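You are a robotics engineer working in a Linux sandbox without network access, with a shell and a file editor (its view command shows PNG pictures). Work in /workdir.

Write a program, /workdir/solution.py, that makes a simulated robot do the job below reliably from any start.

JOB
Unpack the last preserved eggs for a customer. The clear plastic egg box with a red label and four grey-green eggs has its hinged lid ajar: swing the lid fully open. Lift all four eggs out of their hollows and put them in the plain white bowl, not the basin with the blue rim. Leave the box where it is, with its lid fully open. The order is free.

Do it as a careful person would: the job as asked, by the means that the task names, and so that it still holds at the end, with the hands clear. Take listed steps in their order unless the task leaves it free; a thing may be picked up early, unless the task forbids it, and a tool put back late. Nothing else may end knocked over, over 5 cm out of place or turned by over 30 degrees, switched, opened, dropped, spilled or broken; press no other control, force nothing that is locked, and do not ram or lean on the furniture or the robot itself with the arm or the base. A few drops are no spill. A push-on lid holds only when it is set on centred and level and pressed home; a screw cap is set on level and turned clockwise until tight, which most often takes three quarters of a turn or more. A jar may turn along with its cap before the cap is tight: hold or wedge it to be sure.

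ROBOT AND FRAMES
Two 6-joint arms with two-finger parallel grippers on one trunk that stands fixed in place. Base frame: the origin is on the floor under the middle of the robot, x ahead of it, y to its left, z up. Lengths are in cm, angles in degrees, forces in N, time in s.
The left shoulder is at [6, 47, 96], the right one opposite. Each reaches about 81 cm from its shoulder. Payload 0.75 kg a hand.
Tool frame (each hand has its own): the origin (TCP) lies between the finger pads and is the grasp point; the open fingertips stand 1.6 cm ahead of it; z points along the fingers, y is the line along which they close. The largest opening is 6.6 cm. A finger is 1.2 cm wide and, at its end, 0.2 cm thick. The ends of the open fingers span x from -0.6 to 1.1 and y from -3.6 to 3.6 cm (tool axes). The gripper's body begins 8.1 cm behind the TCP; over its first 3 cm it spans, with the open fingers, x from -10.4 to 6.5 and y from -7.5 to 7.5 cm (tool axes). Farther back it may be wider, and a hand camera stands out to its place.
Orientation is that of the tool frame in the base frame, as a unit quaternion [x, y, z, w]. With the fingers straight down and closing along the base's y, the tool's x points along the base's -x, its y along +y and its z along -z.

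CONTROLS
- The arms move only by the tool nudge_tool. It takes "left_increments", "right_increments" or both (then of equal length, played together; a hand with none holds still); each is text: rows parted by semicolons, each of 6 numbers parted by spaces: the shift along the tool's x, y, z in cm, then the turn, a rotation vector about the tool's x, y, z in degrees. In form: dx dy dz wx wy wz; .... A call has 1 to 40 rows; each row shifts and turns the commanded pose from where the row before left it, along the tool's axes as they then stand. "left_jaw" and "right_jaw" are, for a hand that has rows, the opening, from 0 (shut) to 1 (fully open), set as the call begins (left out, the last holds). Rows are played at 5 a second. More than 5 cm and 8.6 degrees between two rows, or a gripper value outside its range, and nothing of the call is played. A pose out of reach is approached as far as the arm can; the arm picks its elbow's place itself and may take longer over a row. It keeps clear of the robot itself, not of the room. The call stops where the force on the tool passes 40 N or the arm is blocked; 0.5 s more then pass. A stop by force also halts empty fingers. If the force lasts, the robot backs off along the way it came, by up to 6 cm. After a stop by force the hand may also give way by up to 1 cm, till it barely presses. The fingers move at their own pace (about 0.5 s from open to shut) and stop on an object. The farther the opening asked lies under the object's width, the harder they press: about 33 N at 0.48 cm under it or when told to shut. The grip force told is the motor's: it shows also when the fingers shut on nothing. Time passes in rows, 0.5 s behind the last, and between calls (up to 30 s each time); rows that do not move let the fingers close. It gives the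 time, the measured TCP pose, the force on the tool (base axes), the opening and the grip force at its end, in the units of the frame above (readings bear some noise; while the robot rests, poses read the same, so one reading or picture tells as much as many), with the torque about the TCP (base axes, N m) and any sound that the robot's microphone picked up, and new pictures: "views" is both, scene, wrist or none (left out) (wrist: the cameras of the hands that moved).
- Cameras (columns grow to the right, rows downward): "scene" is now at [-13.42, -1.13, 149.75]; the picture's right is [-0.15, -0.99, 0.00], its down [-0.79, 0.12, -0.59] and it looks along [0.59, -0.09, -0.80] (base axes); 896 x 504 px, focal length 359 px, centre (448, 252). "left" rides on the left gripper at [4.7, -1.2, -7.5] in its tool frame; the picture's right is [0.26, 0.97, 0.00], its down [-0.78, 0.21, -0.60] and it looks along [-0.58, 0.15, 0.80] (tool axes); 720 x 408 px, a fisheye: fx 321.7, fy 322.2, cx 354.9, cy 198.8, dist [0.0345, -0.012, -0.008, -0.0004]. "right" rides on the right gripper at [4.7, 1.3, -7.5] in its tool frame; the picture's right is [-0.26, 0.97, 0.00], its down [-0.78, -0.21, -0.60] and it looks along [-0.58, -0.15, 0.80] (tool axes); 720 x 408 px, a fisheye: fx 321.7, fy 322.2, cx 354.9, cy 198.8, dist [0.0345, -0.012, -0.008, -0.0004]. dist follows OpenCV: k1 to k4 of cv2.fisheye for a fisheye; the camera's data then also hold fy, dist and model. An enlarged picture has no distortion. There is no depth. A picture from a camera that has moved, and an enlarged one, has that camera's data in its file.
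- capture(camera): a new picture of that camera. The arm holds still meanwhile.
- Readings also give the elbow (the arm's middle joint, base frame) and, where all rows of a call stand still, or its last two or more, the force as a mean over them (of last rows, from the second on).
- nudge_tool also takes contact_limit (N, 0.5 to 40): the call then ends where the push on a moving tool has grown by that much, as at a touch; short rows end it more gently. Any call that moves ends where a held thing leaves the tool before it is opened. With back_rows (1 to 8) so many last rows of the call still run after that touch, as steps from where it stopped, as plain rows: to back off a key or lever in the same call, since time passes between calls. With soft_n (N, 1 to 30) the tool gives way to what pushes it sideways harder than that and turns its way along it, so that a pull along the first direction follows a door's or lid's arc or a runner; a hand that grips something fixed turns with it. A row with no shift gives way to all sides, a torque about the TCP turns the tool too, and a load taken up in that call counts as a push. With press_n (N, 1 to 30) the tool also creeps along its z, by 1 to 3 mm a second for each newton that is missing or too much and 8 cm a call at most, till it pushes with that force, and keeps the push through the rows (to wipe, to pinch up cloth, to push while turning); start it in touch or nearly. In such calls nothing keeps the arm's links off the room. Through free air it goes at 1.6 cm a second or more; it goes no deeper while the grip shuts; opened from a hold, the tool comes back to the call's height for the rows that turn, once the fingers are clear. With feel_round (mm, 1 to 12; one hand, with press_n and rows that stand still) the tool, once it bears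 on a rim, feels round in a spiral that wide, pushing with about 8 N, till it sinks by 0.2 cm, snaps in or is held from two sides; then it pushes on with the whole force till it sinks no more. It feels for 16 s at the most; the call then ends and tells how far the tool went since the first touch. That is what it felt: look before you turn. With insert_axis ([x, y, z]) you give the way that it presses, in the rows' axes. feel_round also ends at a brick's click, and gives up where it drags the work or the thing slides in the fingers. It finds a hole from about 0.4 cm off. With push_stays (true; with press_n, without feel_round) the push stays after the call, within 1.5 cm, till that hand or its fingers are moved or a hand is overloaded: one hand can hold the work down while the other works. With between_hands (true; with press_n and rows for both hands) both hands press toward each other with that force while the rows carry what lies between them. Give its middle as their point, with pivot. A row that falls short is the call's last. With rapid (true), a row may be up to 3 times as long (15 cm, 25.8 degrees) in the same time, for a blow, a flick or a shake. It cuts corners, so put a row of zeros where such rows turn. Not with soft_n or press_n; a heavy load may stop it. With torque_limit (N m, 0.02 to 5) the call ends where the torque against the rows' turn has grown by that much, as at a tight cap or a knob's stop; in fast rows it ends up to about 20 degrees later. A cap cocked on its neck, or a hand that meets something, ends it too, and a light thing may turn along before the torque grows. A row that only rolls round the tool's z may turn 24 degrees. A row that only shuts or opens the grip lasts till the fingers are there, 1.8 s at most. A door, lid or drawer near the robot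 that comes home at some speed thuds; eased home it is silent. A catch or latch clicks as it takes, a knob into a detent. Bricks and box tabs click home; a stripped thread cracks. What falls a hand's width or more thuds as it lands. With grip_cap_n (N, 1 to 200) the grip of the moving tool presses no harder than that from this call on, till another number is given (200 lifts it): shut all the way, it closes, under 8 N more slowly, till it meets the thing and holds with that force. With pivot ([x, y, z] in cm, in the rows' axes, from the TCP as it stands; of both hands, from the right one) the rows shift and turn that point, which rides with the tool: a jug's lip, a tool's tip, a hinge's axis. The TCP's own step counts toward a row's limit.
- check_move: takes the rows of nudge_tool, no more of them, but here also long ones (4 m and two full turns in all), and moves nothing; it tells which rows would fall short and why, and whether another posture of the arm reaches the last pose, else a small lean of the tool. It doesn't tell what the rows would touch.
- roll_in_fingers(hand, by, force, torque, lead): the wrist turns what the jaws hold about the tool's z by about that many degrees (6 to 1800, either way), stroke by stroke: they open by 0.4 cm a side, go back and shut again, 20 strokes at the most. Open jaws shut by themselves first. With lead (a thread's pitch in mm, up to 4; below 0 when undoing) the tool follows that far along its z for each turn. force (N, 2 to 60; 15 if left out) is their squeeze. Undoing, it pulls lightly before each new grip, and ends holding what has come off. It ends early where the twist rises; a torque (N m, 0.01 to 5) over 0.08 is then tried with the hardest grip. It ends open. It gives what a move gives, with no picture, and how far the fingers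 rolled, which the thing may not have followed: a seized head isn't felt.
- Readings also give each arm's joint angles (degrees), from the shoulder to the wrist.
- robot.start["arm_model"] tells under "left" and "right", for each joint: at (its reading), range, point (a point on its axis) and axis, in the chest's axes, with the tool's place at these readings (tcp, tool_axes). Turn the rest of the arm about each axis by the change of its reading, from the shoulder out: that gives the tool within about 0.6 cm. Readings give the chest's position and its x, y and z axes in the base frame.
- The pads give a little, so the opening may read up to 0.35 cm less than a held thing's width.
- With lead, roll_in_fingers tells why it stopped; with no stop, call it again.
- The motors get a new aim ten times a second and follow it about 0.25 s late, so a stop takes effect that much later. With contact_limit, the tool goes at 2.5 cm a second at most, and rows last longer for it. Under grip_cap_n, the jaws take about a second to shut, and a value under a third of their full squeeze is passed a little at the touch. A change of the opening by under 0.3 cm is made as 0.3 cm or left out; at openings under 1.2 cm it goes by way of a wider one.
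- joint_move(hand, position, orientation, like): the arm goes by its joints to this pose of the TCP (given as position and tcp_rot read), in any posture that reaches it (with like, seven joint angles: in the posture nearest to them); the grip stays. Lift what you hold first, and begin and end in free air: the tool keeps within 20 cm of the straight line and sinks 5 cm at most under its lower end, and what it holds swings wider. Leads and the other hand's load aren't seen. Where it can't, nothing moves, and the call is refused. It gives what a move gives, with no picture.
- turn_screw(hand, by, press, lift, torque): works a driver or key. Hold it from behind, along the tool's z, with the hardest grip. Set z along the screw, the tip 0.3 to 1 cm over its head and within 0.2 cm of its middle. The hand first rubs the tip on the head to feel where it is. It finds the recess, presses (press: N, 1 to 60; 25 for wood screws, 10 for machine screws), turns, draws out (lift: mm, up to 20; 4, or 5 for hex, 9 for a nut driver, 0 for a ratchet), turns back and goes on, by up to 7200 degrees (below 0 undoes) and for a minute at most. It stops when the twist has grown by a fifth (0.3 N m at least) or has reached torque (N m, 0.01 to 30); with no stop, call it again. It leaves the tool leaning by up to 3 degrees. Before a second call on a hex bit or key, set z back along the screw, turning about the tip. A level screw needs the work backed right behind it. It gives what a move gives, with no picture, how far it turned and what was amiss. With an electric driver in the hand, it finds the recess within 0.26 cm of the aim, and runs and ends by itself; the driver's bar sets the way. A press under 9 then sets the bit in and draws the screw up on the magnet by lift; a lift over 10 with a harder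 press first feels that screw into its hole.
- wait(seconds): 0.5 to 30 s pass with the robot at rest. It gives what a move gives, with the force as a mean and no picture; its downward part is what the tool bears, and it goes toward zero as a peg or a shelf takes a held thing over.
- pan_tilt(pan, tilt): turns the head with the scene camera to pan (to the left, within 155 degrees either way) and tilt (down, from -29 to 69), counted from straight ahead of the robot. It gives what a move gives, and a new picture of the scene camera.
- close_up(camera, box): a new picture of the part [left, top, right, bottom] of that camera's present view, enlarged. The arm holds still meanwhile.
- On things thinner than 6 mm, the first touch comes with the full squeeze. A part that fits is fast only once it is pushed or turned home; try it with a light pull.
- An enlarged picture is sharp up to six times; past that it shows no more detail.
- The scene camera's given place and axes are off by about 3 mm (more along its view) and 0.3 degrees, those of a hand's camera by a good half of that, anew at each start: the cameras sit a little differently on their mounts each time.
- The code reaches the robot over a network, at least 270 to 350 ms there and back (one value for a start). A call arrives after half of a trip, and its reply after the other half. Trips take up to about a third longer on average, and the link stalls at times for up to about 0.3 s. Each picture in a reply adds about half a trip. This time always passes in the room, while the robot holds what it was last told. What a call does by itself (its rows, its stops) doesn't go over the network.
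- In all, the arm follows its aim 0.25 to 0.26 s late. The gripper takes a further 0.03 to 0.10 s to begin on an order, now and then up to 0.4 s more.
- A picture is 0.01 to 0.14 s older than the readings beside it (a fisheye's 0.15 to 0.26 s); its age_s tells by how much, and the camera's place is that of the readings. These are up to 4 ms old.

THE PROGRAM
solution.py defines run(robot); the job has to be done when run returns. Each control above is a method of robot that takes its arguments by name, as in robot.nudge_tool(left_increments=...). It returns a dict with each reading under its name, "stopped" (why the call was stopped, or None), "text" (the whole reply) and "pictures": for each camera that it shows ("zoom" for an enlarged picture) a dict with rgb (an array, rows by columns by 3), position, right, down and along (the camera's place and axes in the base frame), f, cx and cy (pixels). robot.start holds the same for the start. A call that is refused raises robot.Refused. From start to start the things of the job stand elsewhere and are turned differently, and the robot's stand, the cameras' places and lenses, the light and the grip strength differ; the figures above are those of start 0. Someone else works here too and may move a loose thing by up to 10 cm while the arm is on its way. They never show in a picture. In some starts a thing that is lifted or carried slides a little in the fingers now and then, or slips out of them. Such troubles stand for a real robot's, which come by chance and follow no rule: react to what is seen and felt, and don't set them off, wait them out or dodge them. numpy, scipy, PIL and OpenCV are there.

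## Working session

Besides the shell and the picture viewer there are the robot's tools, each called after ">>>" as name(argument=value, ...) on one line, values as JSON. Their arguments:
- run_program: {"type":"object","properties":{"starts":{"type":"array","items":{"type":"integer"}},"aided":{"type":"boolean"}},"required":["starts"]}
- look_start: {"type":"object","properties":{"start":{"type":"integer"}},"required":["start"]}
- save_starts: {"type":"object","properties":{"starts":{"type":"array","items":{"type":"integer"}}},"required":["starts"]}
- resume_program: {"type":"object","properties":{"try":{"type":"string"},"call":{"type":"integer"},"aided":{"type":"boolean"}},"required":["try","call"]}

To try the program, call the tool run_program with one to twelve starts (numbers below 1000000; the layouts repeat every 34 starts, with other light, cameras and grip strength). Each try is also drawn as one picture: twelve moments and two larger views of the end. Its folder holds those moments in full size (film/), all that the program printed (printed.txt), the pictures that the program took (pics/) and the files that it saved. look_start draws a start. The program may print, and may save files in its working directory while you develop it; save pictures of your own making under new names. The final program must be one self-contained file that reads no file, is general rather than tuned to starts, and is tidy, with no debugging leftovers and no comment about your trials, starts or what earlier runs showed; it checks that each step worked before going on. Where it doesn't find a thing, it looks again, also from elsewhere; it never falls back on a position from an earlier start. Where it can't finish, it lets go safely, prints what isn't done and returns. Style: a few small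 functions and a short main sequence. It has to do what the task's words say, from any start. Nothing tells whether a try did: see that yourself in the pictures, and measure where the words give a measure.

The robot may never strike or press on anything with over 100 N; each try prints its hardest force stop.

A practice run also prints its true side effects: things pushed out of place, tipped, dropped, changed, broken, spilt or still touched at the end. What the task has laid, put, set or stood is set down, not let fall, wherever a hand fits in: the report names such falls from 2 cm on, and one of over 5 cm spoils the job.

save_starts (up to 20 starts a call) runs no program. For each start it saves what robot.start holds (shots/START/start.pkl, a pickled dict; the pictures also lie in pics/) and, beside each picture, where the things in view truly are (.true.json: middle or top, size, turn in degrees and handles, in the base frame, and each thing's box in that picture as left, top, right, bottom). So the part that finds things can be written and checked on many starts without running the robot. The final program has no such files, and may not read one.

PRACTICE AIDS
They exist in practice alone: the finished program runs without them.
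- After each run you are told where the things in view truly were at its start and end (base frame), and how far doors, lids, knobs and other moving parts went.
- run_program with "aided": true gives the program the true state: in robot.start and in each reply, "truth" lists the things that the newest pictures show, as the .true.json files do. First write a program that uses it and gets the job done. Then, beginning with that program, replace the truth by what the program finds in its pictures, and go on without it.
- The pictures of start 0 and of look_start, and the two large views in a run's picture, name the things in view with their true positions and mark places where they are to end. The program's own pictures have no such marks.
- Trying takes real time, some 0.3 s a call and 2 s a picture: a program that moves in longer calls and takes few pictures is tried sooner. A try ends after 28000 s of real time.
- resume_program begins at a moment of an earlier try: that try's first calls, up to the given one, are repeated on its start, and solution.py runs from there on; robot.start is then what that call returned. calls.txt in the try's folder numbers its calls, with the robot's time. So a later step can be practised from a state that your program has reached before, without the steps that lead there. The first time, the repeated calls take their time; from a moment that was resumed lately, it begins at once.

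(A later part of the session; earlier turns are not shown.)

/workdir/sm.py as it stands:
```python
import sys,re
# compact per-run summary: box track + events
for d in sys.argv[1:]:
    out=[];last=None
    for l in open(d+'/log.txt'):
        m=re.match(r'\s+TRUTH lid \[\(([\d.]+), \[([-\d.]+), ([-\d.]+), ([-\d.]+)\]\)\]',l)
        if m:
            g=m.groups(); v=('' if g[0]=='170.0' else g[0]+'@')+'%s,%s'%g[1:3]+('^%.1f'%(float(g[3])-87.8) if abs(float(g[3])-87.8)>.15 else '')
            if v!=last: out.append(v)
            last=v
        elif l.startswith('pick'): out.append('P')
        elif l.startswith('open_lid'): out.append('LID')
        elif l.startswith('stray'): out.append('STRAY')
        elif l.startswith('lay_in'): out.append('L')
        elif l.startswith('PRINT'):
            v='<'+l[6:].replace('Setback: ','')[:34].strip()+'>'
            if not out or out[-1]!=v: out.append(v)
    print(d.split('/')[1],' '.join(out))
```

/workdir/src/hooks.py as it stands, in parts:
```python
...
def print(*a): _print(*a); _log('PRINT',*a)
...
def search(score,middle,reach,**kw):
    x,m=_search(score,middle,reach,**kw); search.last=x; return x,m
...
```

>>> run_program(starts=[16,17,18,19,20,21,22,23], aided=true)

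```text
start 16: the program ran to its end; ended at 408 s after 221 calls; force stops 0; side effects: none; picture: runs/016_start16/film.png
truly, at the start (base frame, cm): large egg box lid middle [49.8, 11.9, 92.2], turned to 23.6 degrees (shut 0.0, open 170.0); large preserved egg middle [45.6, 11.9, 87.5], turned -91.0 degrees; noodle bowl middle [47.9, -29.0, 89.2], turned 89.0 degrees; large preserved egg middle [45.7, 6.5, 87.5], turned 90.0 degrees; large preserved egg middle [45.7, 1.1, 87.5], turned -90.0 degrees; large preserved egg middle [51.4, 6.5, 87.5], turned 90.0 degrees; large egg box middle [48.5, 11.9, 86.4], turned -90.0 degrees; sweet rice cracker pack middle [48.6, 33.1, 89.2], turned -88.0 degrees; sweet rice cracker pack middle [48.4, 33.3, 86.7], turned -92.0 degrees; white tray middle [51.6, 38.5, 88.7], turned -89.0 degrees; sweet rice cracker pack middle [57.4, 33.6, 88.4], turned -86.0 degrees; sweet rice cracker pack middle [58.4, 33.6, 86.2], turned -89.0 degrees; bottle cap middle [71.5, 32.4, 105.3], turned -78.0 degrees
truly, at the end (base frame, cm): large egg box lid middle [61.5, 12.5, 86.4], turned to 170.0 degrees (shut 0.0, open 170.0); large preserved egg middle [45.7, -27.0, 89.4], turned 164.0 degrees; noodle bowl middle [47.9, -29.0, 89.2], turned 89.0 degrees; large preserved egg middle [45.4, -31.5, 90.2], turned 47.0 degrees; large preserved egg middle [50.2, -25.9, 90.4], turned -136.0 degrees; large preserved egg middle [49.3, -29.9, 88.1], turned -33.0 degrees; milk biscuit roll middle [47.6, 62.1, 92.5], turned -90.0 degrees; sweet rice cracker pack middle [48.6, 33.1, 89.2], turned -88.0 degrees; milk biscuit roll middle [47.8, 58.7, 87.9], turned -90.0 degrees; white tray middle [51.6, 38.5, 88.7], turned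 -89.0 degrees; sweet rice cracker pack middle [48.4, 33.3, 86.7], turned -92.0 degrees; sweet rice cracker pack middle [46.9, 69.8, 95.1], turned -168.0 degrees; egg cake pack middle [46.2, 69.6, 92.3], turned -88.0 degrees; milk biscuit roll middle [47.2, 65.5, 87.9], turned -90.0 degrees; sweet rice cracker pack middle [57.4, 33.6, 88.4], turned -86.0 degrees; milk biscuit roll middle [47.2, 73.2, 87.9], turned -89.0 degrees
truly, parts that move: large egg box lid turns from 0 (shut) to 170 (open) degrees: 23.6 at the start, 23.6 to 170 on the way, 170 at the end; cash drawer slides from 0 (shut) to 330 (open) mm: 0 at the start, 0 to 0 on the way, 0 at the end; one key slides from 0 (shut) to 2 (open) mm: -0 at the start, -0 to -0 on the way, -0 at the end; two key slides from 0 (shut) to 2 (open) mm: -0 at the start, -0 to -0 on the way, -0 at the end; three key slides from 0 (shut) to 2 (open) mm: -0 at the start, -0 to -0 on the way, -0 at the end; four key slides from 0 (shut) to 2 (open) mm: -0 at the start, -0 to -0 on the way, -0 at the end; five key slides from 0 (shut) to 2 (open) mm: -0 at the start, -0 to -0 on the way, -0 at the end; seven key slides from 0 (shut) to 2 (open) mm: -0 at the start, -0 to -0 on the way, -0 at the end

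start 17: the program ran to its end; ended at 411 s after 226 calls; force stops 0; side effects: none; picture: runs/016_start17/film.png
truly, at the start (base frame, cm): large egg box lid middle [44.8, 16.9, 92.2], turned to 23.6 degrees (shut 0.0, open 170.0); large preserved egg middle [40.6, 16.9, 87.5], turned -91.0 degrees; noodle bowl middle [43.8, -9.5, 89.2], turned 2.0 degrees; large preserved egg middle [40.7, 11.5, 87.5], turned 90.0 degrees; large preserved egg middle [40.7, 6.1, 87.5], turned -90.0 degrees; large preserved egg middle [46.4, 11.5, 87.5], turned 90.0 degrees; large egg box middle [43.5, 16.9, 86.4], turned -90.0 degrees; sweet rice cracker pack middle [43.6, 38.1, 89.2], turned -88.0 degrees; sweet rice cracker pack middle [43.4, 38.3, 86.7], turned -92.0 degrees; white tray middle [46.6, 43.5, 88.7], turned -89.0 degrees; sweet rice cracker pack middle [52.4, 38.6, 88.4], turned -86.0 degrees; sweet rice cracker pack middle [53.4, 38.6, 86.2], turned -89.0 degrees; bottle cap middle [66.5, 37.4, 105.3], turned -78.0 degrees; one key middle [64.6, 16.4, 89.6], slid to -0.0 (shut 0.0, open 0.2)
truly, at the end (base frame, cm): large egg box lid middle [56.1, 16.9, 86.4], turned to 170.0 degrees (shut 0.0, open 170.0); large preserved egg middle [42.7, -12.0, 89.1], turned -100.0 degrees; noodle bowl middle [43.8, -9.5, 89.2], turned 2.0 degrees; large preserved egg middle [47.1, -10.3, 89.8], turned -15.0 degrees; large preserved egg middle [39.8, -8.4, 90.7], turned 175.0 degrees; large preserved egg middle [43.6, -7.6, 88.1], turned 6.0 degrees; sweet rice cracker pack middle [43.6, 38.1, 89.2], turned -88.0 degrees; sweet rice cracker pack middle [43.4, 38.3, 86.7], turned -92.0 degrees; white tray middle [46.6, 43.5, 88.7], turned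 -89.0 degrees; milk biscuit roll middle [42.6, 67.1, 92.5], turned -90.0 degrees; milk biscuit roll middle [42.8, 63.7, 87.9], turned -90.0 degrees; sweet rice cracker pack middle [52.4, 38.6, 88.4], turned -86.0 degrees; sweet rice cracker pack middle [41.9, 74.8, 95.1], turned -168.0 degrees; sweet rice cracker pack middle [53.4, 38.6, 86.2], turned -89.0 degrees; egg cake pack middle [41.2, 74.6, 92.3], turned -88.0 degrees; milk biscuit roll middle [42.2, 70.5, 87.9], turned -90.0 degrees
truly, parts that move: large egg box lid turns from 0 (shut) to 170 (open) degrees: 23.6 at the start, 23.6 to 170 on the way, 170 at the end; one key slides from 0 (shut) to 2 (open) mm: -0 at the start, -0 to -0 on the way, -0 at the end; cash drawer slides from 0 (shut) to 330 (open) mm: 0 at the start, 0 to 0 on the way, 0 at the end; two key slides from 0 (shut) to 2 (open) mm: -0 at the start, -0 to -0 on the way, -0 at the end; three key slides from 0 (shut) to 2 (open) mm: -0 at the start, -0 to -0 on the way, -0 at the end; four key slides from 0 (shut) to 2 (open) mm: -0 at the start, -0 to -0 on the way, -0 at the end; five key slides from 0 (shut) to 2 (open) mm: -0 at the start, -0 to -0 on the way, -0 at the end; seven key slides from 0 (shut) to 2 (open) mm: -0 at the start, -0 to -0 on the way, -0 at the end

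start 18: the program ran to its end; ended at 432 s after 223 calls; force stops 0; side effects: none; picture: runs/016_start18/film.png
truly, at the start (base frame, cm): large egg box lid middle [49.8, 16.9, 92.2], turned to 23.6 degrees (shut 0.0, open 170.0); large preserved egg middle [45.6, 16.9, 87.5], turned -91.0 degrees; noodle bowl middle [45.7, -22.8, 89.2], turned -76.0 degrees; large preserved egg middle [45.7, 11.5, 87.5], turned 90.0 degrees; large preserved egg middle [45.7, 6.1, 87.5], turned -90.0 degrees; large preserved egg middle [51.4, 11.5, 87.5], turned 90.0 degrees; large egg box middle [48.5, 16.9, 86.4], turned -90.0 degrees; sweet rice cracker pack middle [48.6, 38.1, 89.2], turned -88.0 degrees; sweet rice cracker pack middle [48.4, 38.3, 86.7], turned -92.0 degrees; white tray middle [51.6, 43.5, 88.7], turned -89.0 degrees; sweet rice cracker pack middle [57.4, 38.6, 88.4], turned -86.0 degrees; sweet rice cracker pack middle [58.4, 38.6, 86.2], turned -89.0 degrees
truly, at the end (base frame, cm): large egg box lid middle [61.4, 17.6, 86.4], turned to 170.0 degrees (shut 0.0, open 170.0); large preserved egg middle [44.1, -25.2, 89.3], turned -113.0 degrees; noodle bowl middle [45.7, -22.8, 89.2], turned -76.0 degrees; large preserved egg middle [48.6, -24.6, 90.0], turned -21.0 degrees; large preserved egg middle [42.3, -21.0, 90.6], turned 147.0 degrees; large preserved egg middle [46.2, -21.1, 88.1], turned -58.0 degrees; sweet rice cracker pack middle [48.6, 38.1, 89.2], turned -88.0 degrees; sweet rice cracker pack middle [48.4, 38.3, 86.7], turned -92.0 degrees; white tray middle [51.6, 43.5, 88.7], turned -89.0 degrees; milk biscuit roll middle [47.6, 67.1, 92.5], turned -90.0 degrees; milk biscuit roll middle [47.8, 63.7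, 87.9], turned -90.0 degrees; sweet rice cracker pack middle [57.4, 38.6, 88.4], turned -86.0 degrees; sweet rice cracker pack middle [46.9, 74.8, 95.1], turned -168.0 degrees; egg cake pack middle [46.2, 74.6, 92.3], turned -88.0 degrees; milk biscuit roll middle [47.2, 70.5, 87.9], turned -90.0 degrees; sweet rice cracker pack middle [58.4, 38.6, 86.2], turned -89.0 degrees
truly, parts that move: large egg box lid turns from 0 (shut) to 170 (open) degrees: 23.6 at the start, 23.6 to 170 on the way, 170 at the end; cash drawer slides from 0 (shut) to 330 (open) mm: 0 at the start, 0 to 0 on the way, 0 at the end; one key slides from 0 (shut) to 2 (open) mm: -0 at the start, -0 to -0 on the way, -0 at the end; two key slides from 0 (shut) to 2 (open) mm: -0 at the start, -0 to -0 on the way, -0 at the end; three key slides from 0 (shut) to 2 (open) mm: -0 at the start, -0 to -0 on the way, -0 at the end; four key slides from 0 (shut) to 2 (open) mm: -0 at the start, -0 to -0 on the way, -0 at the end; five key slides from 0 (shut) to 2 (open) mm: -0 at the start, -0 to -0 on the way, -0 at the end; seven key slides from 0 (shut) to 2 (open) mm: -0 at the start, -0 to -0 on the way, -0 at the end

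start 19: the program ran to its end; ended at 409 s after 220 calls; force stops 0; side effects: none; picture: runs/016_start19/film.png
truly, at the start (base frame, cm): large egg box lid middle [44.8, 21.9, 92.2], turned to 23.6 degrees (shut 0.0, open 170.0); large preserved egg middle [40.6, 21.9, 87.5], turned -91.0 degrees; noodle bowl middle [47.0, -13.4, 89.2], turned -83.0 degrees; large preserved egg middle [40.7, 16.5, 87.5], turned 90.0 degrees; large preserved egg middle [40.7, 11.1, 87.5], turned -90.0 degrees; large preserved egg middle [46.4, 16.5, 87.5], turned 90.0 degrees; sweet rice cracker pack middle [43.6, 43.1, 89.2], turned -88.0 degrees; large egg box middle [43.5, 21.9, 86.4], turned -90.0 degrees; sweet rice cracker pack middle [43.4, 43.3, 86.7], turned -92.0 degrees; white tray middle [46.6, 48.5, 88.7], turned -89.0 degrees; sweet rice cracker pack middle [52.4, 43.6, 88.4], turned -86.0 degrees; sweet rice cracker pack middle [53.4, 43.6, 86.2], turned -89.0 degrees; bottle cap middle [66.5, 42.4, 105.3], turned -78.0 degrees; bottle cap middle [66.3, 49.1, 105.3], turned -112.0 degrees; one key middle [64.6, 21.4, 89.6], slid to -0.0 (shut 0.0, open 0.2); milk tea bottle middle [66.5, 42.4, 95.4], turned -78.0 degrees
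truly, at the end (base frame, cm): large egg box lid middle [55.6, 22.8, 86.4], turned to 170.0 degrees (shut 0.0, open 170.0); large preserved egg middle [44.5, -14.6, 89.0], turned 174.0 degrees; noodle bowl middle [47.0, -13.4, 89.2], turned -83.0 degrees; large preserved egg middle [45.8, -10.1, 90.1], turned -70.0 degrees; large preserved egg middle [48.2, -17.1, 90.5], turned 105.0 degrees; large preserved egg middle [48.9, -13.0, 88.2], turned 56.0 degrees; sweet rice cracker pack middle [43.6, 43.1, 89.2], turned -88.0 degrees; sweet rice cracker pack middle [43.4, 43.3, 86.7], turned -92.0 degrees; white tray middle [46.6, 48.5, 88.7], turned -89.0 degrees; sweet rice cracker pack middle [52.4, 43.6, 88.4], turned -86.0 degrees; milk biscuit roll middle [42.6, 72.1, 92.5], turned -90.0 degrees; milk biscuit roll middle [42.8, 68.7, 87.9], turned -90.0 degrees; sweet rice cracker pack middle [53.4, 43.6, 86.2], turned -89.0 degrees; large egg box middle [42.5, 22.2, 86.8], turned -88.0 degrees; bottle cap middle [66.3, 49.1, 105.3], turned -112.0 degrees; bottle cap middle [66.5, 42.4, 105.3], turned -78.0 degrees
truly, parts that move: large egg box lid turns from 0 (shut) to 170 (open) degrees: 23.6 at the start, 23.6 to 170 on the way, 170 at the end; one key slides from 0 (shut) to 2 (open) mm: -0 at the start, -0 to -0 on the way, -0 at the end; cash drawer slides from 0 (shut) to 330 (open) mm: 0 at the start, 0 to 0 on the way, 0 at the end; two key slides from 0 (shut) to 2 (open) mm: -0 at the start, -0 to -0 on the way, -0 at the end; three key slides from 0 (shut) to 2 (open) mm: -0 at the start, -0 to -0 on the way, -0 at the end; four key slides from 0 (shut) to 2 (open) mm: -0 at the start, -0 to -0 on the way, -0 at the end; five key slides from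 0 (shut) to 2 (open) mm: -0 at the start, -0 to -0 on the way, -0 at the end; seven key slides from 0 (shut) to 2 (open) mm: -0 at the start, -0 to -0 on the way, -0 at the end

start 20: the program ran to its end; ended at 405 s after 228 calls; force stops 0; side effects: none; picture: runs/016_start20/film.png
truly, at the start (base frame, cm): large egg box lid middle [49.8, 11.9, 92.2], turned to 23.6 degrees (shut 0.0, open 170.0); large preserved egg middle [45.6, 11.9, 87.5], turned -91.0 degrees; noodle bowl middle [52.2, -18.7, 89.2], turned 144.0 degrees; large preserved egg middle [45.7, 6.4, 87.5], turned 90.0 degrees; large preserved egg middle [45.7, 1.0, 87.5], turned -90.0 degrees; large preserved egg middle [51.4, 6.4, 87.5], turned 90.0 degrees; large egg box middle [48.5, 11.9, 86.4], turned -90.0 degrees; sweet rice cracker pack middle [48.6, 33.1, 89.2], turned -88.0 degrees; sweet rice cracker pack middle [48.4, 33.3, 86.7], turned -92.0 degrees; white tray middle [51.6, 38.5, 88.7], turned -89.0 degrees; sweet rice cracker pack middle [57.4, 33.6, 88.4], turned -86.0 degrees; sweet rice cracker pack middle [58.4, 33.6, 86.2], turned -89.0 degrees; bottle cap middle [71.5, 32.4, 105.3], turned -78.0 degrees
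truly, at the end (base frame, cm): large egg box lid middle [61.5, 12.3, 86.4], turned to 170.0 degrees (shut 0.0, open 170.0); large preserved egg middle [51.0, -16.0, 89.3], turned 130.0 degrees; noodle bowl middle [52.2, -18.7, 89.2], turned 144.0 degrees; large preserved egg middle [49.0, -20.3, 90.0], turned 33.0 degrees; large preserved egg middle [55.7, -16.9, 90.5], turned -161.0 degrees; large preserved egg middle [53.3, -20.2, 88.2], turned 15.0 degrees; milk biscuit roll middle [47.6, 62.1, 92.5], turned -90.0 degrees; sweet rice cracker pack middle [48.6, 33.1, 89.2], turned -88.0 degrees; milk biscuit roll middle [47.8, 58.7, 87.9], turned -90.0 degrees; white tray middle [51.6, 38.5, 88.7], turned -89.0 degrees; sweet rice cracker pack middle [48.4, 33.3, 86.7], turned -92.0 degrees; sweet rice cracker pack middle [46.9, 69.7, 95.1], turned -168.0 degrees; egg cake pack middle [46.2, 69.6, 92.3], turned -88.0 degrees; milk biscuit roll middle [47.2, 65.5, 87.9], turned -90.0 degrees; sweet rice cracker pack middle [57.4, 33.6, 88.4], turned -86.0 degrees; milk biscuit roll middle [47.2, 73.2, 87.9], turned -89.0 degrees
truly, parts that move: large egg box lid turns from 0 (shut) to 170 (open) degrees: 23.6 at the start, 23.6 to 170 on the way, 170 at the end; cash drawer slides from 0 (shut) to 330 (open) mm: 0 at the start, 0 to 0 on the way, 0 at the end; one key slides from 0 (shut) to 2 (open) mm: -0 at the start, -0 to -0 on the way, -0 at the end; two key slides from 0 (shut) to 2 (open) mm: -0 at the start, -0 to -0 on the way, -0 at the end; three key slides from 0 (shut) to 2 (open) mm: -0 at the start, -0 to -0 on the way, -0 at the end; four key slides from 0 (shut) to 2 (open) mm: -0 at the start, -0 to -0 on the way, -0 at the end; five key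 slides from 0 (shut) to 2 (open) mm: -0 at the start, -0 to -0 on the way, -0 at the end; seven key slides from 0 (shut) to 2 (open) mm: -0 at the start, -0 to -0 on the way, -0 at the end

start 21: the program ran to its end; ended at 408 s after 222 calls; force stops 0; side effects: none; picture: runs/016_start21/film.png
truly, at the start (base frame, cm): large egg box lid middle [49.8, 16.9, 92.2], turned to 23.6 degrees (shut 0.0, open 170.0); large preserved egg middle [45.6, 16.9, 87.5], turned -91.0 degrees; noodle bowl middle [51.5, -23.5, 89.2], turned 143.0 degrees; large preserved egg middle [45.7, 11.5, 87.5], turned 90.0 degrees; large preserved egg middle [45.7, 6.1, 87.5], turned -90.0 degrees; large preserved egg middle [51.4, 11.5, 87.5], turned 90.0 degrees; large egg box middle [48.5, 16.9, 86.4], turned -90.0 degrees; sweet rice cracker pack middle [48.6, 38.1, 89.2], turned -88.0 degrees; sweet rice cracker pack middle [48.4, 38.3, 86.7], turned -92.0 degrees; white tray middle [51.6, 43.5, 88.7], turned -89.0 degrees; sweet rice cracker pack middle [57.4, 38.6, 88.4], turned -86.0 degrees
truly, at the end (base frame, cm): large egg box lid middle [61.4, 16.8, 86.4], turned to 170.0 degrees (shut 0.0, open 170.0); large preserved egg middle [48.7, -23.0, 89.2], turned 179.0 degrees; noodle bowl middle [51.5, -23.5, 89.2], turned 143.0 degrees; large preserved egg middle [50.8, -27.1, 90.3], turned 81.0 degrees; large preserved egg middle [51.8, -19.7, 90.3], turned -98.0 degrees; large preserved egg middle [53.4, -23.7, 88.1], turned 107.0 degrees; sweet rice cracker pack middle [48.6, 38.1, 89.2], turned -88.0 degrees; sweet rice cracker pack middle [48.4, 38.3, 86.7], turned -92.0 degrees; white tray middle [51.6, 43.5, 88.7], turned -89.0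 degrees; milk biscuit roll middle [47.6, 67.1, 92.5], turned -90.0 degrees; milk biscuit roll middle [47.8, 63.7, 87.9], turned -90.0 degrees; sweet rice cracker pack middle [57.4, 38.6, 88.4], turned -86.0 degrees; sweet rice cracker pack middle [46.9, 74.8, 95.1], turned -168.0 degrees; egg cake pack middle [46.2, 74.6, 92.3], turned -88.0 degrees; milk biscuit roll middle [47.2, 70.5, 87.9], turned -90.0 degrees; sweet rice cracker pack middle [58.4, 38.6, 86.2], turned -89.0 degrees
truly, parts that move: large egg box lid turns from 0 (shut) to 170 (open) degrees: 23.6 at the start, 23.6 to 170 on the way, 170 at the end; cash drawer slides from 0 (shut) to 330 (open) mm: 0 at the start, 0 to 0 on the way, 0 at the end; one key slides from 0 (shut) to 2 (open) mm: -0 at the start, -0 to -0 on the way, -0 at the end; two key slides from 0 (shut) to 2 (open) mm: -0 at the start, -0 to -0 on the way, -0 at the end; three key slides from 0 (shut) to 2 (open) mm: -0 at the start, -0 to -0 on the way, -0 at the end; four key slides from 0 (shut) to 2 (open) mm: -0 at the start, -0 to -0 on the way, -0 at the end; five key slides from 0 (shut) to 2 (open) mm: -0 at the start, -0 to -0 on the way, -0 at the end; seven key slides from 0 (shut) to 2 (open) mm: -0 at the start, -0 to -0 on the way, -0 at the end

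start 22: the program ran to its end; ended at 399 s after 224 calls; force stops 0; side effects: none; picture: runs/016_start22/film.png
truly, at the start (base frame, cm): large egg box lid middle [39.8, 16.9, 92.2], turned to 23.6 degrees (shut 0.0, open 170.0); large preserved egg middle [35.6, 16.9, 87.5], turned -91.0 degrees; noodle bowl middle [41.8, -17.6, 89.2], turned -30.0 degrees; large preserved egg middle [35.7, 11.5, 87.5], turned 90.0 degrees; large preserved egg middle [35.7, 6.1, 87.5], turned -90.0 degrees; large preserved egg middle [41.4, 11.5, 87.5], turned 90.0 degrees; sweet rice cracker pack middle [38.6, 38.1, 89.2], turned -88.0 degrees; large egg box middle [38.5, 16.9, 86.4], turned -90.0 degrees; sweet rice cracker pack middle [38.4, 38.3, 86.7], turned -92.0 degrees; sweet rice cracker pack middle [47.4, 38.6, 88.4], turned -86.0 degrees; white tray middle [41.6, 43.5, 88.7], turned -89.0 degrees; bottle cap middle [61.5, 37.4, 105.3], turned -78.0 degrees; sweet rice cracker pack middle [48.4, 38.6, 86.2], turned -89.0 degrees; bottle cap middle [61.3, 44.1, 105.3], turned -112.0 degrees; milk tea bottle middle [61.5, 37.4, 95.4], turned -78.0 degrees; one key middle [59.6, 16.4, 89.6], slid to -0.0 (shut 0.0, open 0.2)
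truly, at the end (base frame, cm): large egg box lid middle [51.4, 16.9, 86.4], turned to 170.0 degrees (shut 0.0, open 170.0); large preserved egg middle [39.4, -19.1, 89.3], turned -128.0 degrees; noodle bowl middle [41.7, -17.2, 89.2], turned -31.0 degrees; large preserved egg middle [44.1, -19.7, 89.8], turned -38.0 degrees; large preserved egg middle [38.7, -14.6, 90.6], turned 150.0 degrees; large preserved egg middle [42.6, -15.7, 88.1], turned -53.0 degrees; sweet rice cracker pack middle [38.6, 38.1, 89.2], turned -88.0 degrees; white tray middle [41.6, 43.5, 88.7], turned -89.0 degrees; sweet rice cracker pack middle [38.4, 38.3, 86.7], turned -92.0 degrees; milk biscuit roll middle [37.6, 67.1, 92.5], turned -90.0 degrees; sweet rice cracker pack middle [47.4, 38.6, 88.4], turned -86.0 degrees; milk biscuit roll middle [37.8, 63.7, 87.9], turned -90.0 degrees; bottle cap middle [61.3, 44.1, 105.3], turned -112.0 degrees; sweet rice cracker pack middle [48.4, 38.6, 86.2], turned -89.0 degrees; sweet rice cracker pack middle [36.9, 74.8, 95.1], turned -168.0 degrees; bottle cap middle [61.5, 37.4, 105.3], turned -78.0 degrees
truly, parts that move: large egg box lid turns from 0 (shut) to 170 (open) degrees: 23.6 at the start, 23.6 to 170 on the way, 170 at the end; one key slides from 0 (shut) to 2 (open) mm: -0 at the start, -0 to -0 on the way, -0 at the end; cash drawer slides from 0 (shut) to 330 (open) mm: 0 at the start, 0 to 0 on the way, 0 at the end; two key slides from 0 (shut) to 2 (open) mm: -0 at the start, -0 to -0 on the way, -0 at the end; three key slides from 0 (shut) to 2 (open) mm: -0 at the start, -0 to -0 on the way, -0 at the end; four key slides from 0 (shut) to 2 (open) mm: -0 at the start, -0 to -0 on the way, -0 at the end; five key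 slides from 0 (shut) to 2 (open) mm: -0 at the start, -0 to -0 on the way, -0 at the end; seven key slides from 0 (shut) to 2 (open) mm: -0 at the start, -0 to -0 on the way, -0 at the end

start 23: the program ran to its end; ended at 421 s after 222 calls; force stops 0; side effects: none; picture: runs/016_start23/film.png
truly, at the start (base frame, cm): large egg box lid middle [44.8, 16.9, 92.2], turned to 23.6 degrees (shut 0.0, open 170.0); large preserved egg middle [40.6, 16.9, 87.5], turned -91.0 degrees; noodle bowl middle [43.9, -22.7, 89.2], turned -159.0 degrees; large preserved egg middle [40.7, 11.5, 87.5], turned 90.0 degrees; large preserved egg middle [40.7, 6.1, 87.5], turned -90.0 degrees; large preserved egg middle [46.4, 11.5, 87.5], turned 90.0 degrees; large egg box middle [43.5, 16.9, 86.4], turned -90.0 degrees; sweet rice cracker pack middle [43.6, 38.1, 89.2], turned -88.0 degrees; sweet rice cracker pack middle [43.4, 38.3, 86.7], turned -92.0 degrees; sweet rice cracker pack middle [52.4, 38.6, 88.4], turned -86.0 degrees; white tray middle [46.6, 43.5, 88.7], turned -89.0 degrees; sweet rice cracker pack middle [53.4, 38.6, 86.2], turned -89.0 degrees; one key middle [64.6, 16.4, 89.6], slid to -0.0 (shut 0.0, open 0.2); two key middle [64.6, 14.1, 89.6], slid to -0.0 (shut 0.0, open 0.2); bottle cap middle [66.5, 37.4, 105.3], turned -78.0 degrees; three key middle [64.6, 11.7, 89.6], slid to -0.0 (shut 0.0, open 0.2)
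truly, at the end (base frame, cm): large egg box lid middle [56.4, 17.1, 86.4], turned to 170.0 degrees (shut 0.0, open 170.0); large preserved egg middle [41.1, -22.2, 89.2], turned -172.0 degrees; noodle bowl middle [43.9, -22.7, 89.2], turned -159.0 degrees; large preserved egg middle [43.7, -26.1, 89.9], turned 89.0 degrees; large preserved egg middle [43.9, -18.8, 90.6], turned -100.0 degrees; large preserved egg middle [45.8, -22.4, 88.1], turned 58.0 degrees; sweet rice cracker pack middle [43.6, 38.1, 89.2], turned -88.0 degrees; sweet rice cracker pack middle [43.4, 38.3, 86.7], turned -92.0 degrees; white tray middle [46.6, 43.5, 88.7], turned -89.0 degrees; milk biscuit roll middle [42.6, 67.1, 92.5], turned -90.0 degrees; milk biscuit roll middle [42.8, 63.7, 87.9], turned -90.0 degrees; sweet rice cracker pack middle [52.4, 38.6, 88.4], turned -86.0 degrees; sweet rice cracker pack middle [41.9, 74.8, 95.1], turned -168.0 degrees; egg cake pack middle [41.2, 74.6, 92.3], turned -88.0 degrees; sweet rice cracker pack middle [53.4, 38.6, 86.2], turned -89.0 degrees; milk biscuit roll middle [42.2, 70.5, 87.9], turned -90.0 degrees
truly, parts that move: large egg box lid turns from 0 (shut) to 170 (open) degrees: 23.6 at the start, 23.6 to 170 on the way, 170 at the end; one key slides from 0 (shut) to 2 (open) mm: -0 at the start, -0 to -0 on the way, -0 at the end; two key slides from 0 (shut) to 2 (open) mm: -0 at the start, -0 to -0 on the way, -0 at the end; three key slides from 0 (shut) to 2 (open) mm: -0 at the start, -0 to -0 on the way, -0 at the end; cash drawer slides from 0 (shut) to 330 (open) mm: 0 at the start, 0 to 0 on the way, 0 at the end; four key slides from 0 (shut) to 2 (open) mm: -0 at the start, -0 to -0 on the way, -0 at the end; five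 key slides from 0 (shut) to 2 (open) mm: -0 at the start, -0 to -0 on the way, -0 at the end; seven key slides from 0 (shut) to 2 (open) mm: -0 at the start, -0 to -0 on the way, -0 at the end
```

```bash
cd /workdir && cp src/act.py src/act_v2.py && python sm.py runs/016_* | cut -c1-260; cat > st.py <<'EOF'
import sys,re
import numpy as np
A=lambda s:np.array([float(x) for x in s.replace(',',' ').split()])
# per egg: grip depth at pick, seat after lift | seat at hand-over, seat over the bowl | true drop at release
for d in sys.argv[1:]:
    L=open(d+'/log.txt').read().split('\n'); row=''; seen=None; ph=''; T=None; rel=None; prev=[]
    for l in L:
        if re.match(r'(pick|hand_over|lay_in_bowl|eggs_in_bowl)',l): ph=l.split()[0]; row+=' |' if ph=='pick' else ''
        m=re.search(r'in tool \[(.*?)\]',l)
        if m: seen=A(m.group(1))
        m=re.search(r'seat (\w)\w+ \[(.*?)\]',l)
        if m:
            v=A(m.group(2)); row+=' %s%.1f'%(m.group(1),v[2])+('(!%.1f)'%np.linalg.norm(v-seen) if np.linalg.norm(v-seen)>.45 else ''); seen=v
        if 'TRUTH' in l:
            E=[A(x) for x in re.findall(r'\[([-\d., ]+)\]',l.split('eggs')[1])]
        m=re.match(r'  #\d+ \d+s r \[(.*?)\] F \[(.*?)\] w (\S+) (\S+)',l)
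        if m and ph=='lay_in_bowl' and float(m.group(4))>3: Fz=A(m.group(2))[2]; z=A(m.group(1))[2]
        m=re.match(r'    bowl #\d+ \[(.*?)\] (\S+)',l)
        if m and ph=='lay_in_bowl': bz=A(m.group(1))[2]; bm=m.group(2)
        m=re.match(r'    spot \[(.*?)\]',l)
        if m: sp=A(m.group(1))
        if l.startswith('  -> lay_in'): row+=' h%.1f F%d m%s'%(z-seen[2]-bz-sp[2],Fz,bm[1:])
    print(d[-7:],row)
EOF
python st.py runs/016_*
```

```text
016_start16 23.6@54.9,11.9 LID 54.8,11.9 P 54.9,11.8 L P 54.8,11.9 L P 54.8,12.2 L P 54.9,12.5 L
016_start17 23.6@49.9,16.9 LID 49.8,16.9 P 49.6,16.9 L P L P 49.4,16.9 L P 49.5,16.8 L
016_start18 23.6@54.9,16.9 LID 54.8,16.9 P 54.8,17.4 L P 54.7,17.5 L P 54.6,17.5 L P 54.8,17.5 L
016_start19 23.6@49.9,21.9 LID 49.8,21.9 P 49.2,22.5 L P 49.1,22.5 L P L P 48.9,22.5 L
016_start20 23.6@54.9,11.9 LID 54.8,11.9 P L P 54.8,12.0 L P 54.8,12.2 L P 54.9,12.3 L
016_start21 23.6@54.9,16.9 LID 54.9,16.9 P L P 54.7,16.9 L P 54.7,16.8 L P 54.8,16.8 L
016_start22 23.6@44.9,16.9 LID 44.8,16.9 P 44.7,16.9 L P 44.6,16.9 L P 44.7,16.8 L P 44.8,16.8 L
016_start23 23.6@49.9,16.9 LID 49.7,16.9 P L P 49.7,17.0 L P L P 49.8,17.0 L
start16  | l1.2 r0.6 r0.7 h0.3 F6 m.42 | l1.2 r0.3(!0.5) r0.7 h0.4 F10 m.42 | l1.2 r0.7 r0.8 h0.3 F5 m.45 | l1.0 r0.4 r0.4 h0.6 F5 m.27
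start17  | l1.1 r0.4 r0.4 h0.4 F5 m.41 | l1.1 r0.6 r0.5 h0.4 F5 m.49 | l1.0 r0.5 r0.5 h0.3 F6 m.25 | l1.1 r0.4 r0.4 h0.3 F7 m.46
start18  | l1.1 r0.5 r0.5 h0.3 F7 m.41 | l0.9 r0.7 r0.6 h0.2 F6 m.47 | l1.1 r-0.0 r-0.1 h0.4 F6 m.26 | l1.2 r0.5 r0.7 h0.2 F8 m.44
start19  | l0.8 r0.6 r0.7 h0.3 F6 m.48 | l1.2 r0.4 r0.4 h0.5 F6 m.45 | l1.1 r0.4 r0.7(!0.6) h0.4 F4 m.44 | l1.1 r0.4 r0.4 h0.4 F5 m.28
start20  | l1.0 r0.6 r0.6 h0.3 F6 m.38 | l0.9 r0.5 r0.6 h0.4 F6 m.36 | l0.9 r0.5 r0.5 h0.4 F6 m.38 | l0.9(!0.6) r0.7 r0.6 h0.4 F5 m.31
start21  | l1.0 r0.4 r0.3 h0.5 F5 m.46 | l1.1 r0.3 r0.4 h0.3 F6 m.46 | l1.2 r0.6 r0.5 h0.3 F5 m.46 | l1.2 r0.8 r0.6 h0.6 F6 m.29
start22  | l1.0 r0.3 r0.3 h0.5 F4 m.47 | l1.0 r0.5 r0.4 h0.3 F6 m.45 | l0.9 r0.3 r0.3 h0.4 F4 m.29 | l1.2 r0.5 r0.5 h0.3 F8 m.44
start23  | l1.2 r0.7 r0.6 h0.4 F6 m.47 | l0.9 r0.5 r0.4 h0.2 F5 m.47 | l1.0 r0.6 r0.5 h0.5 F6 m.50 | l0.9 r0.3 r0.3 h0.3 F6 m.31
```

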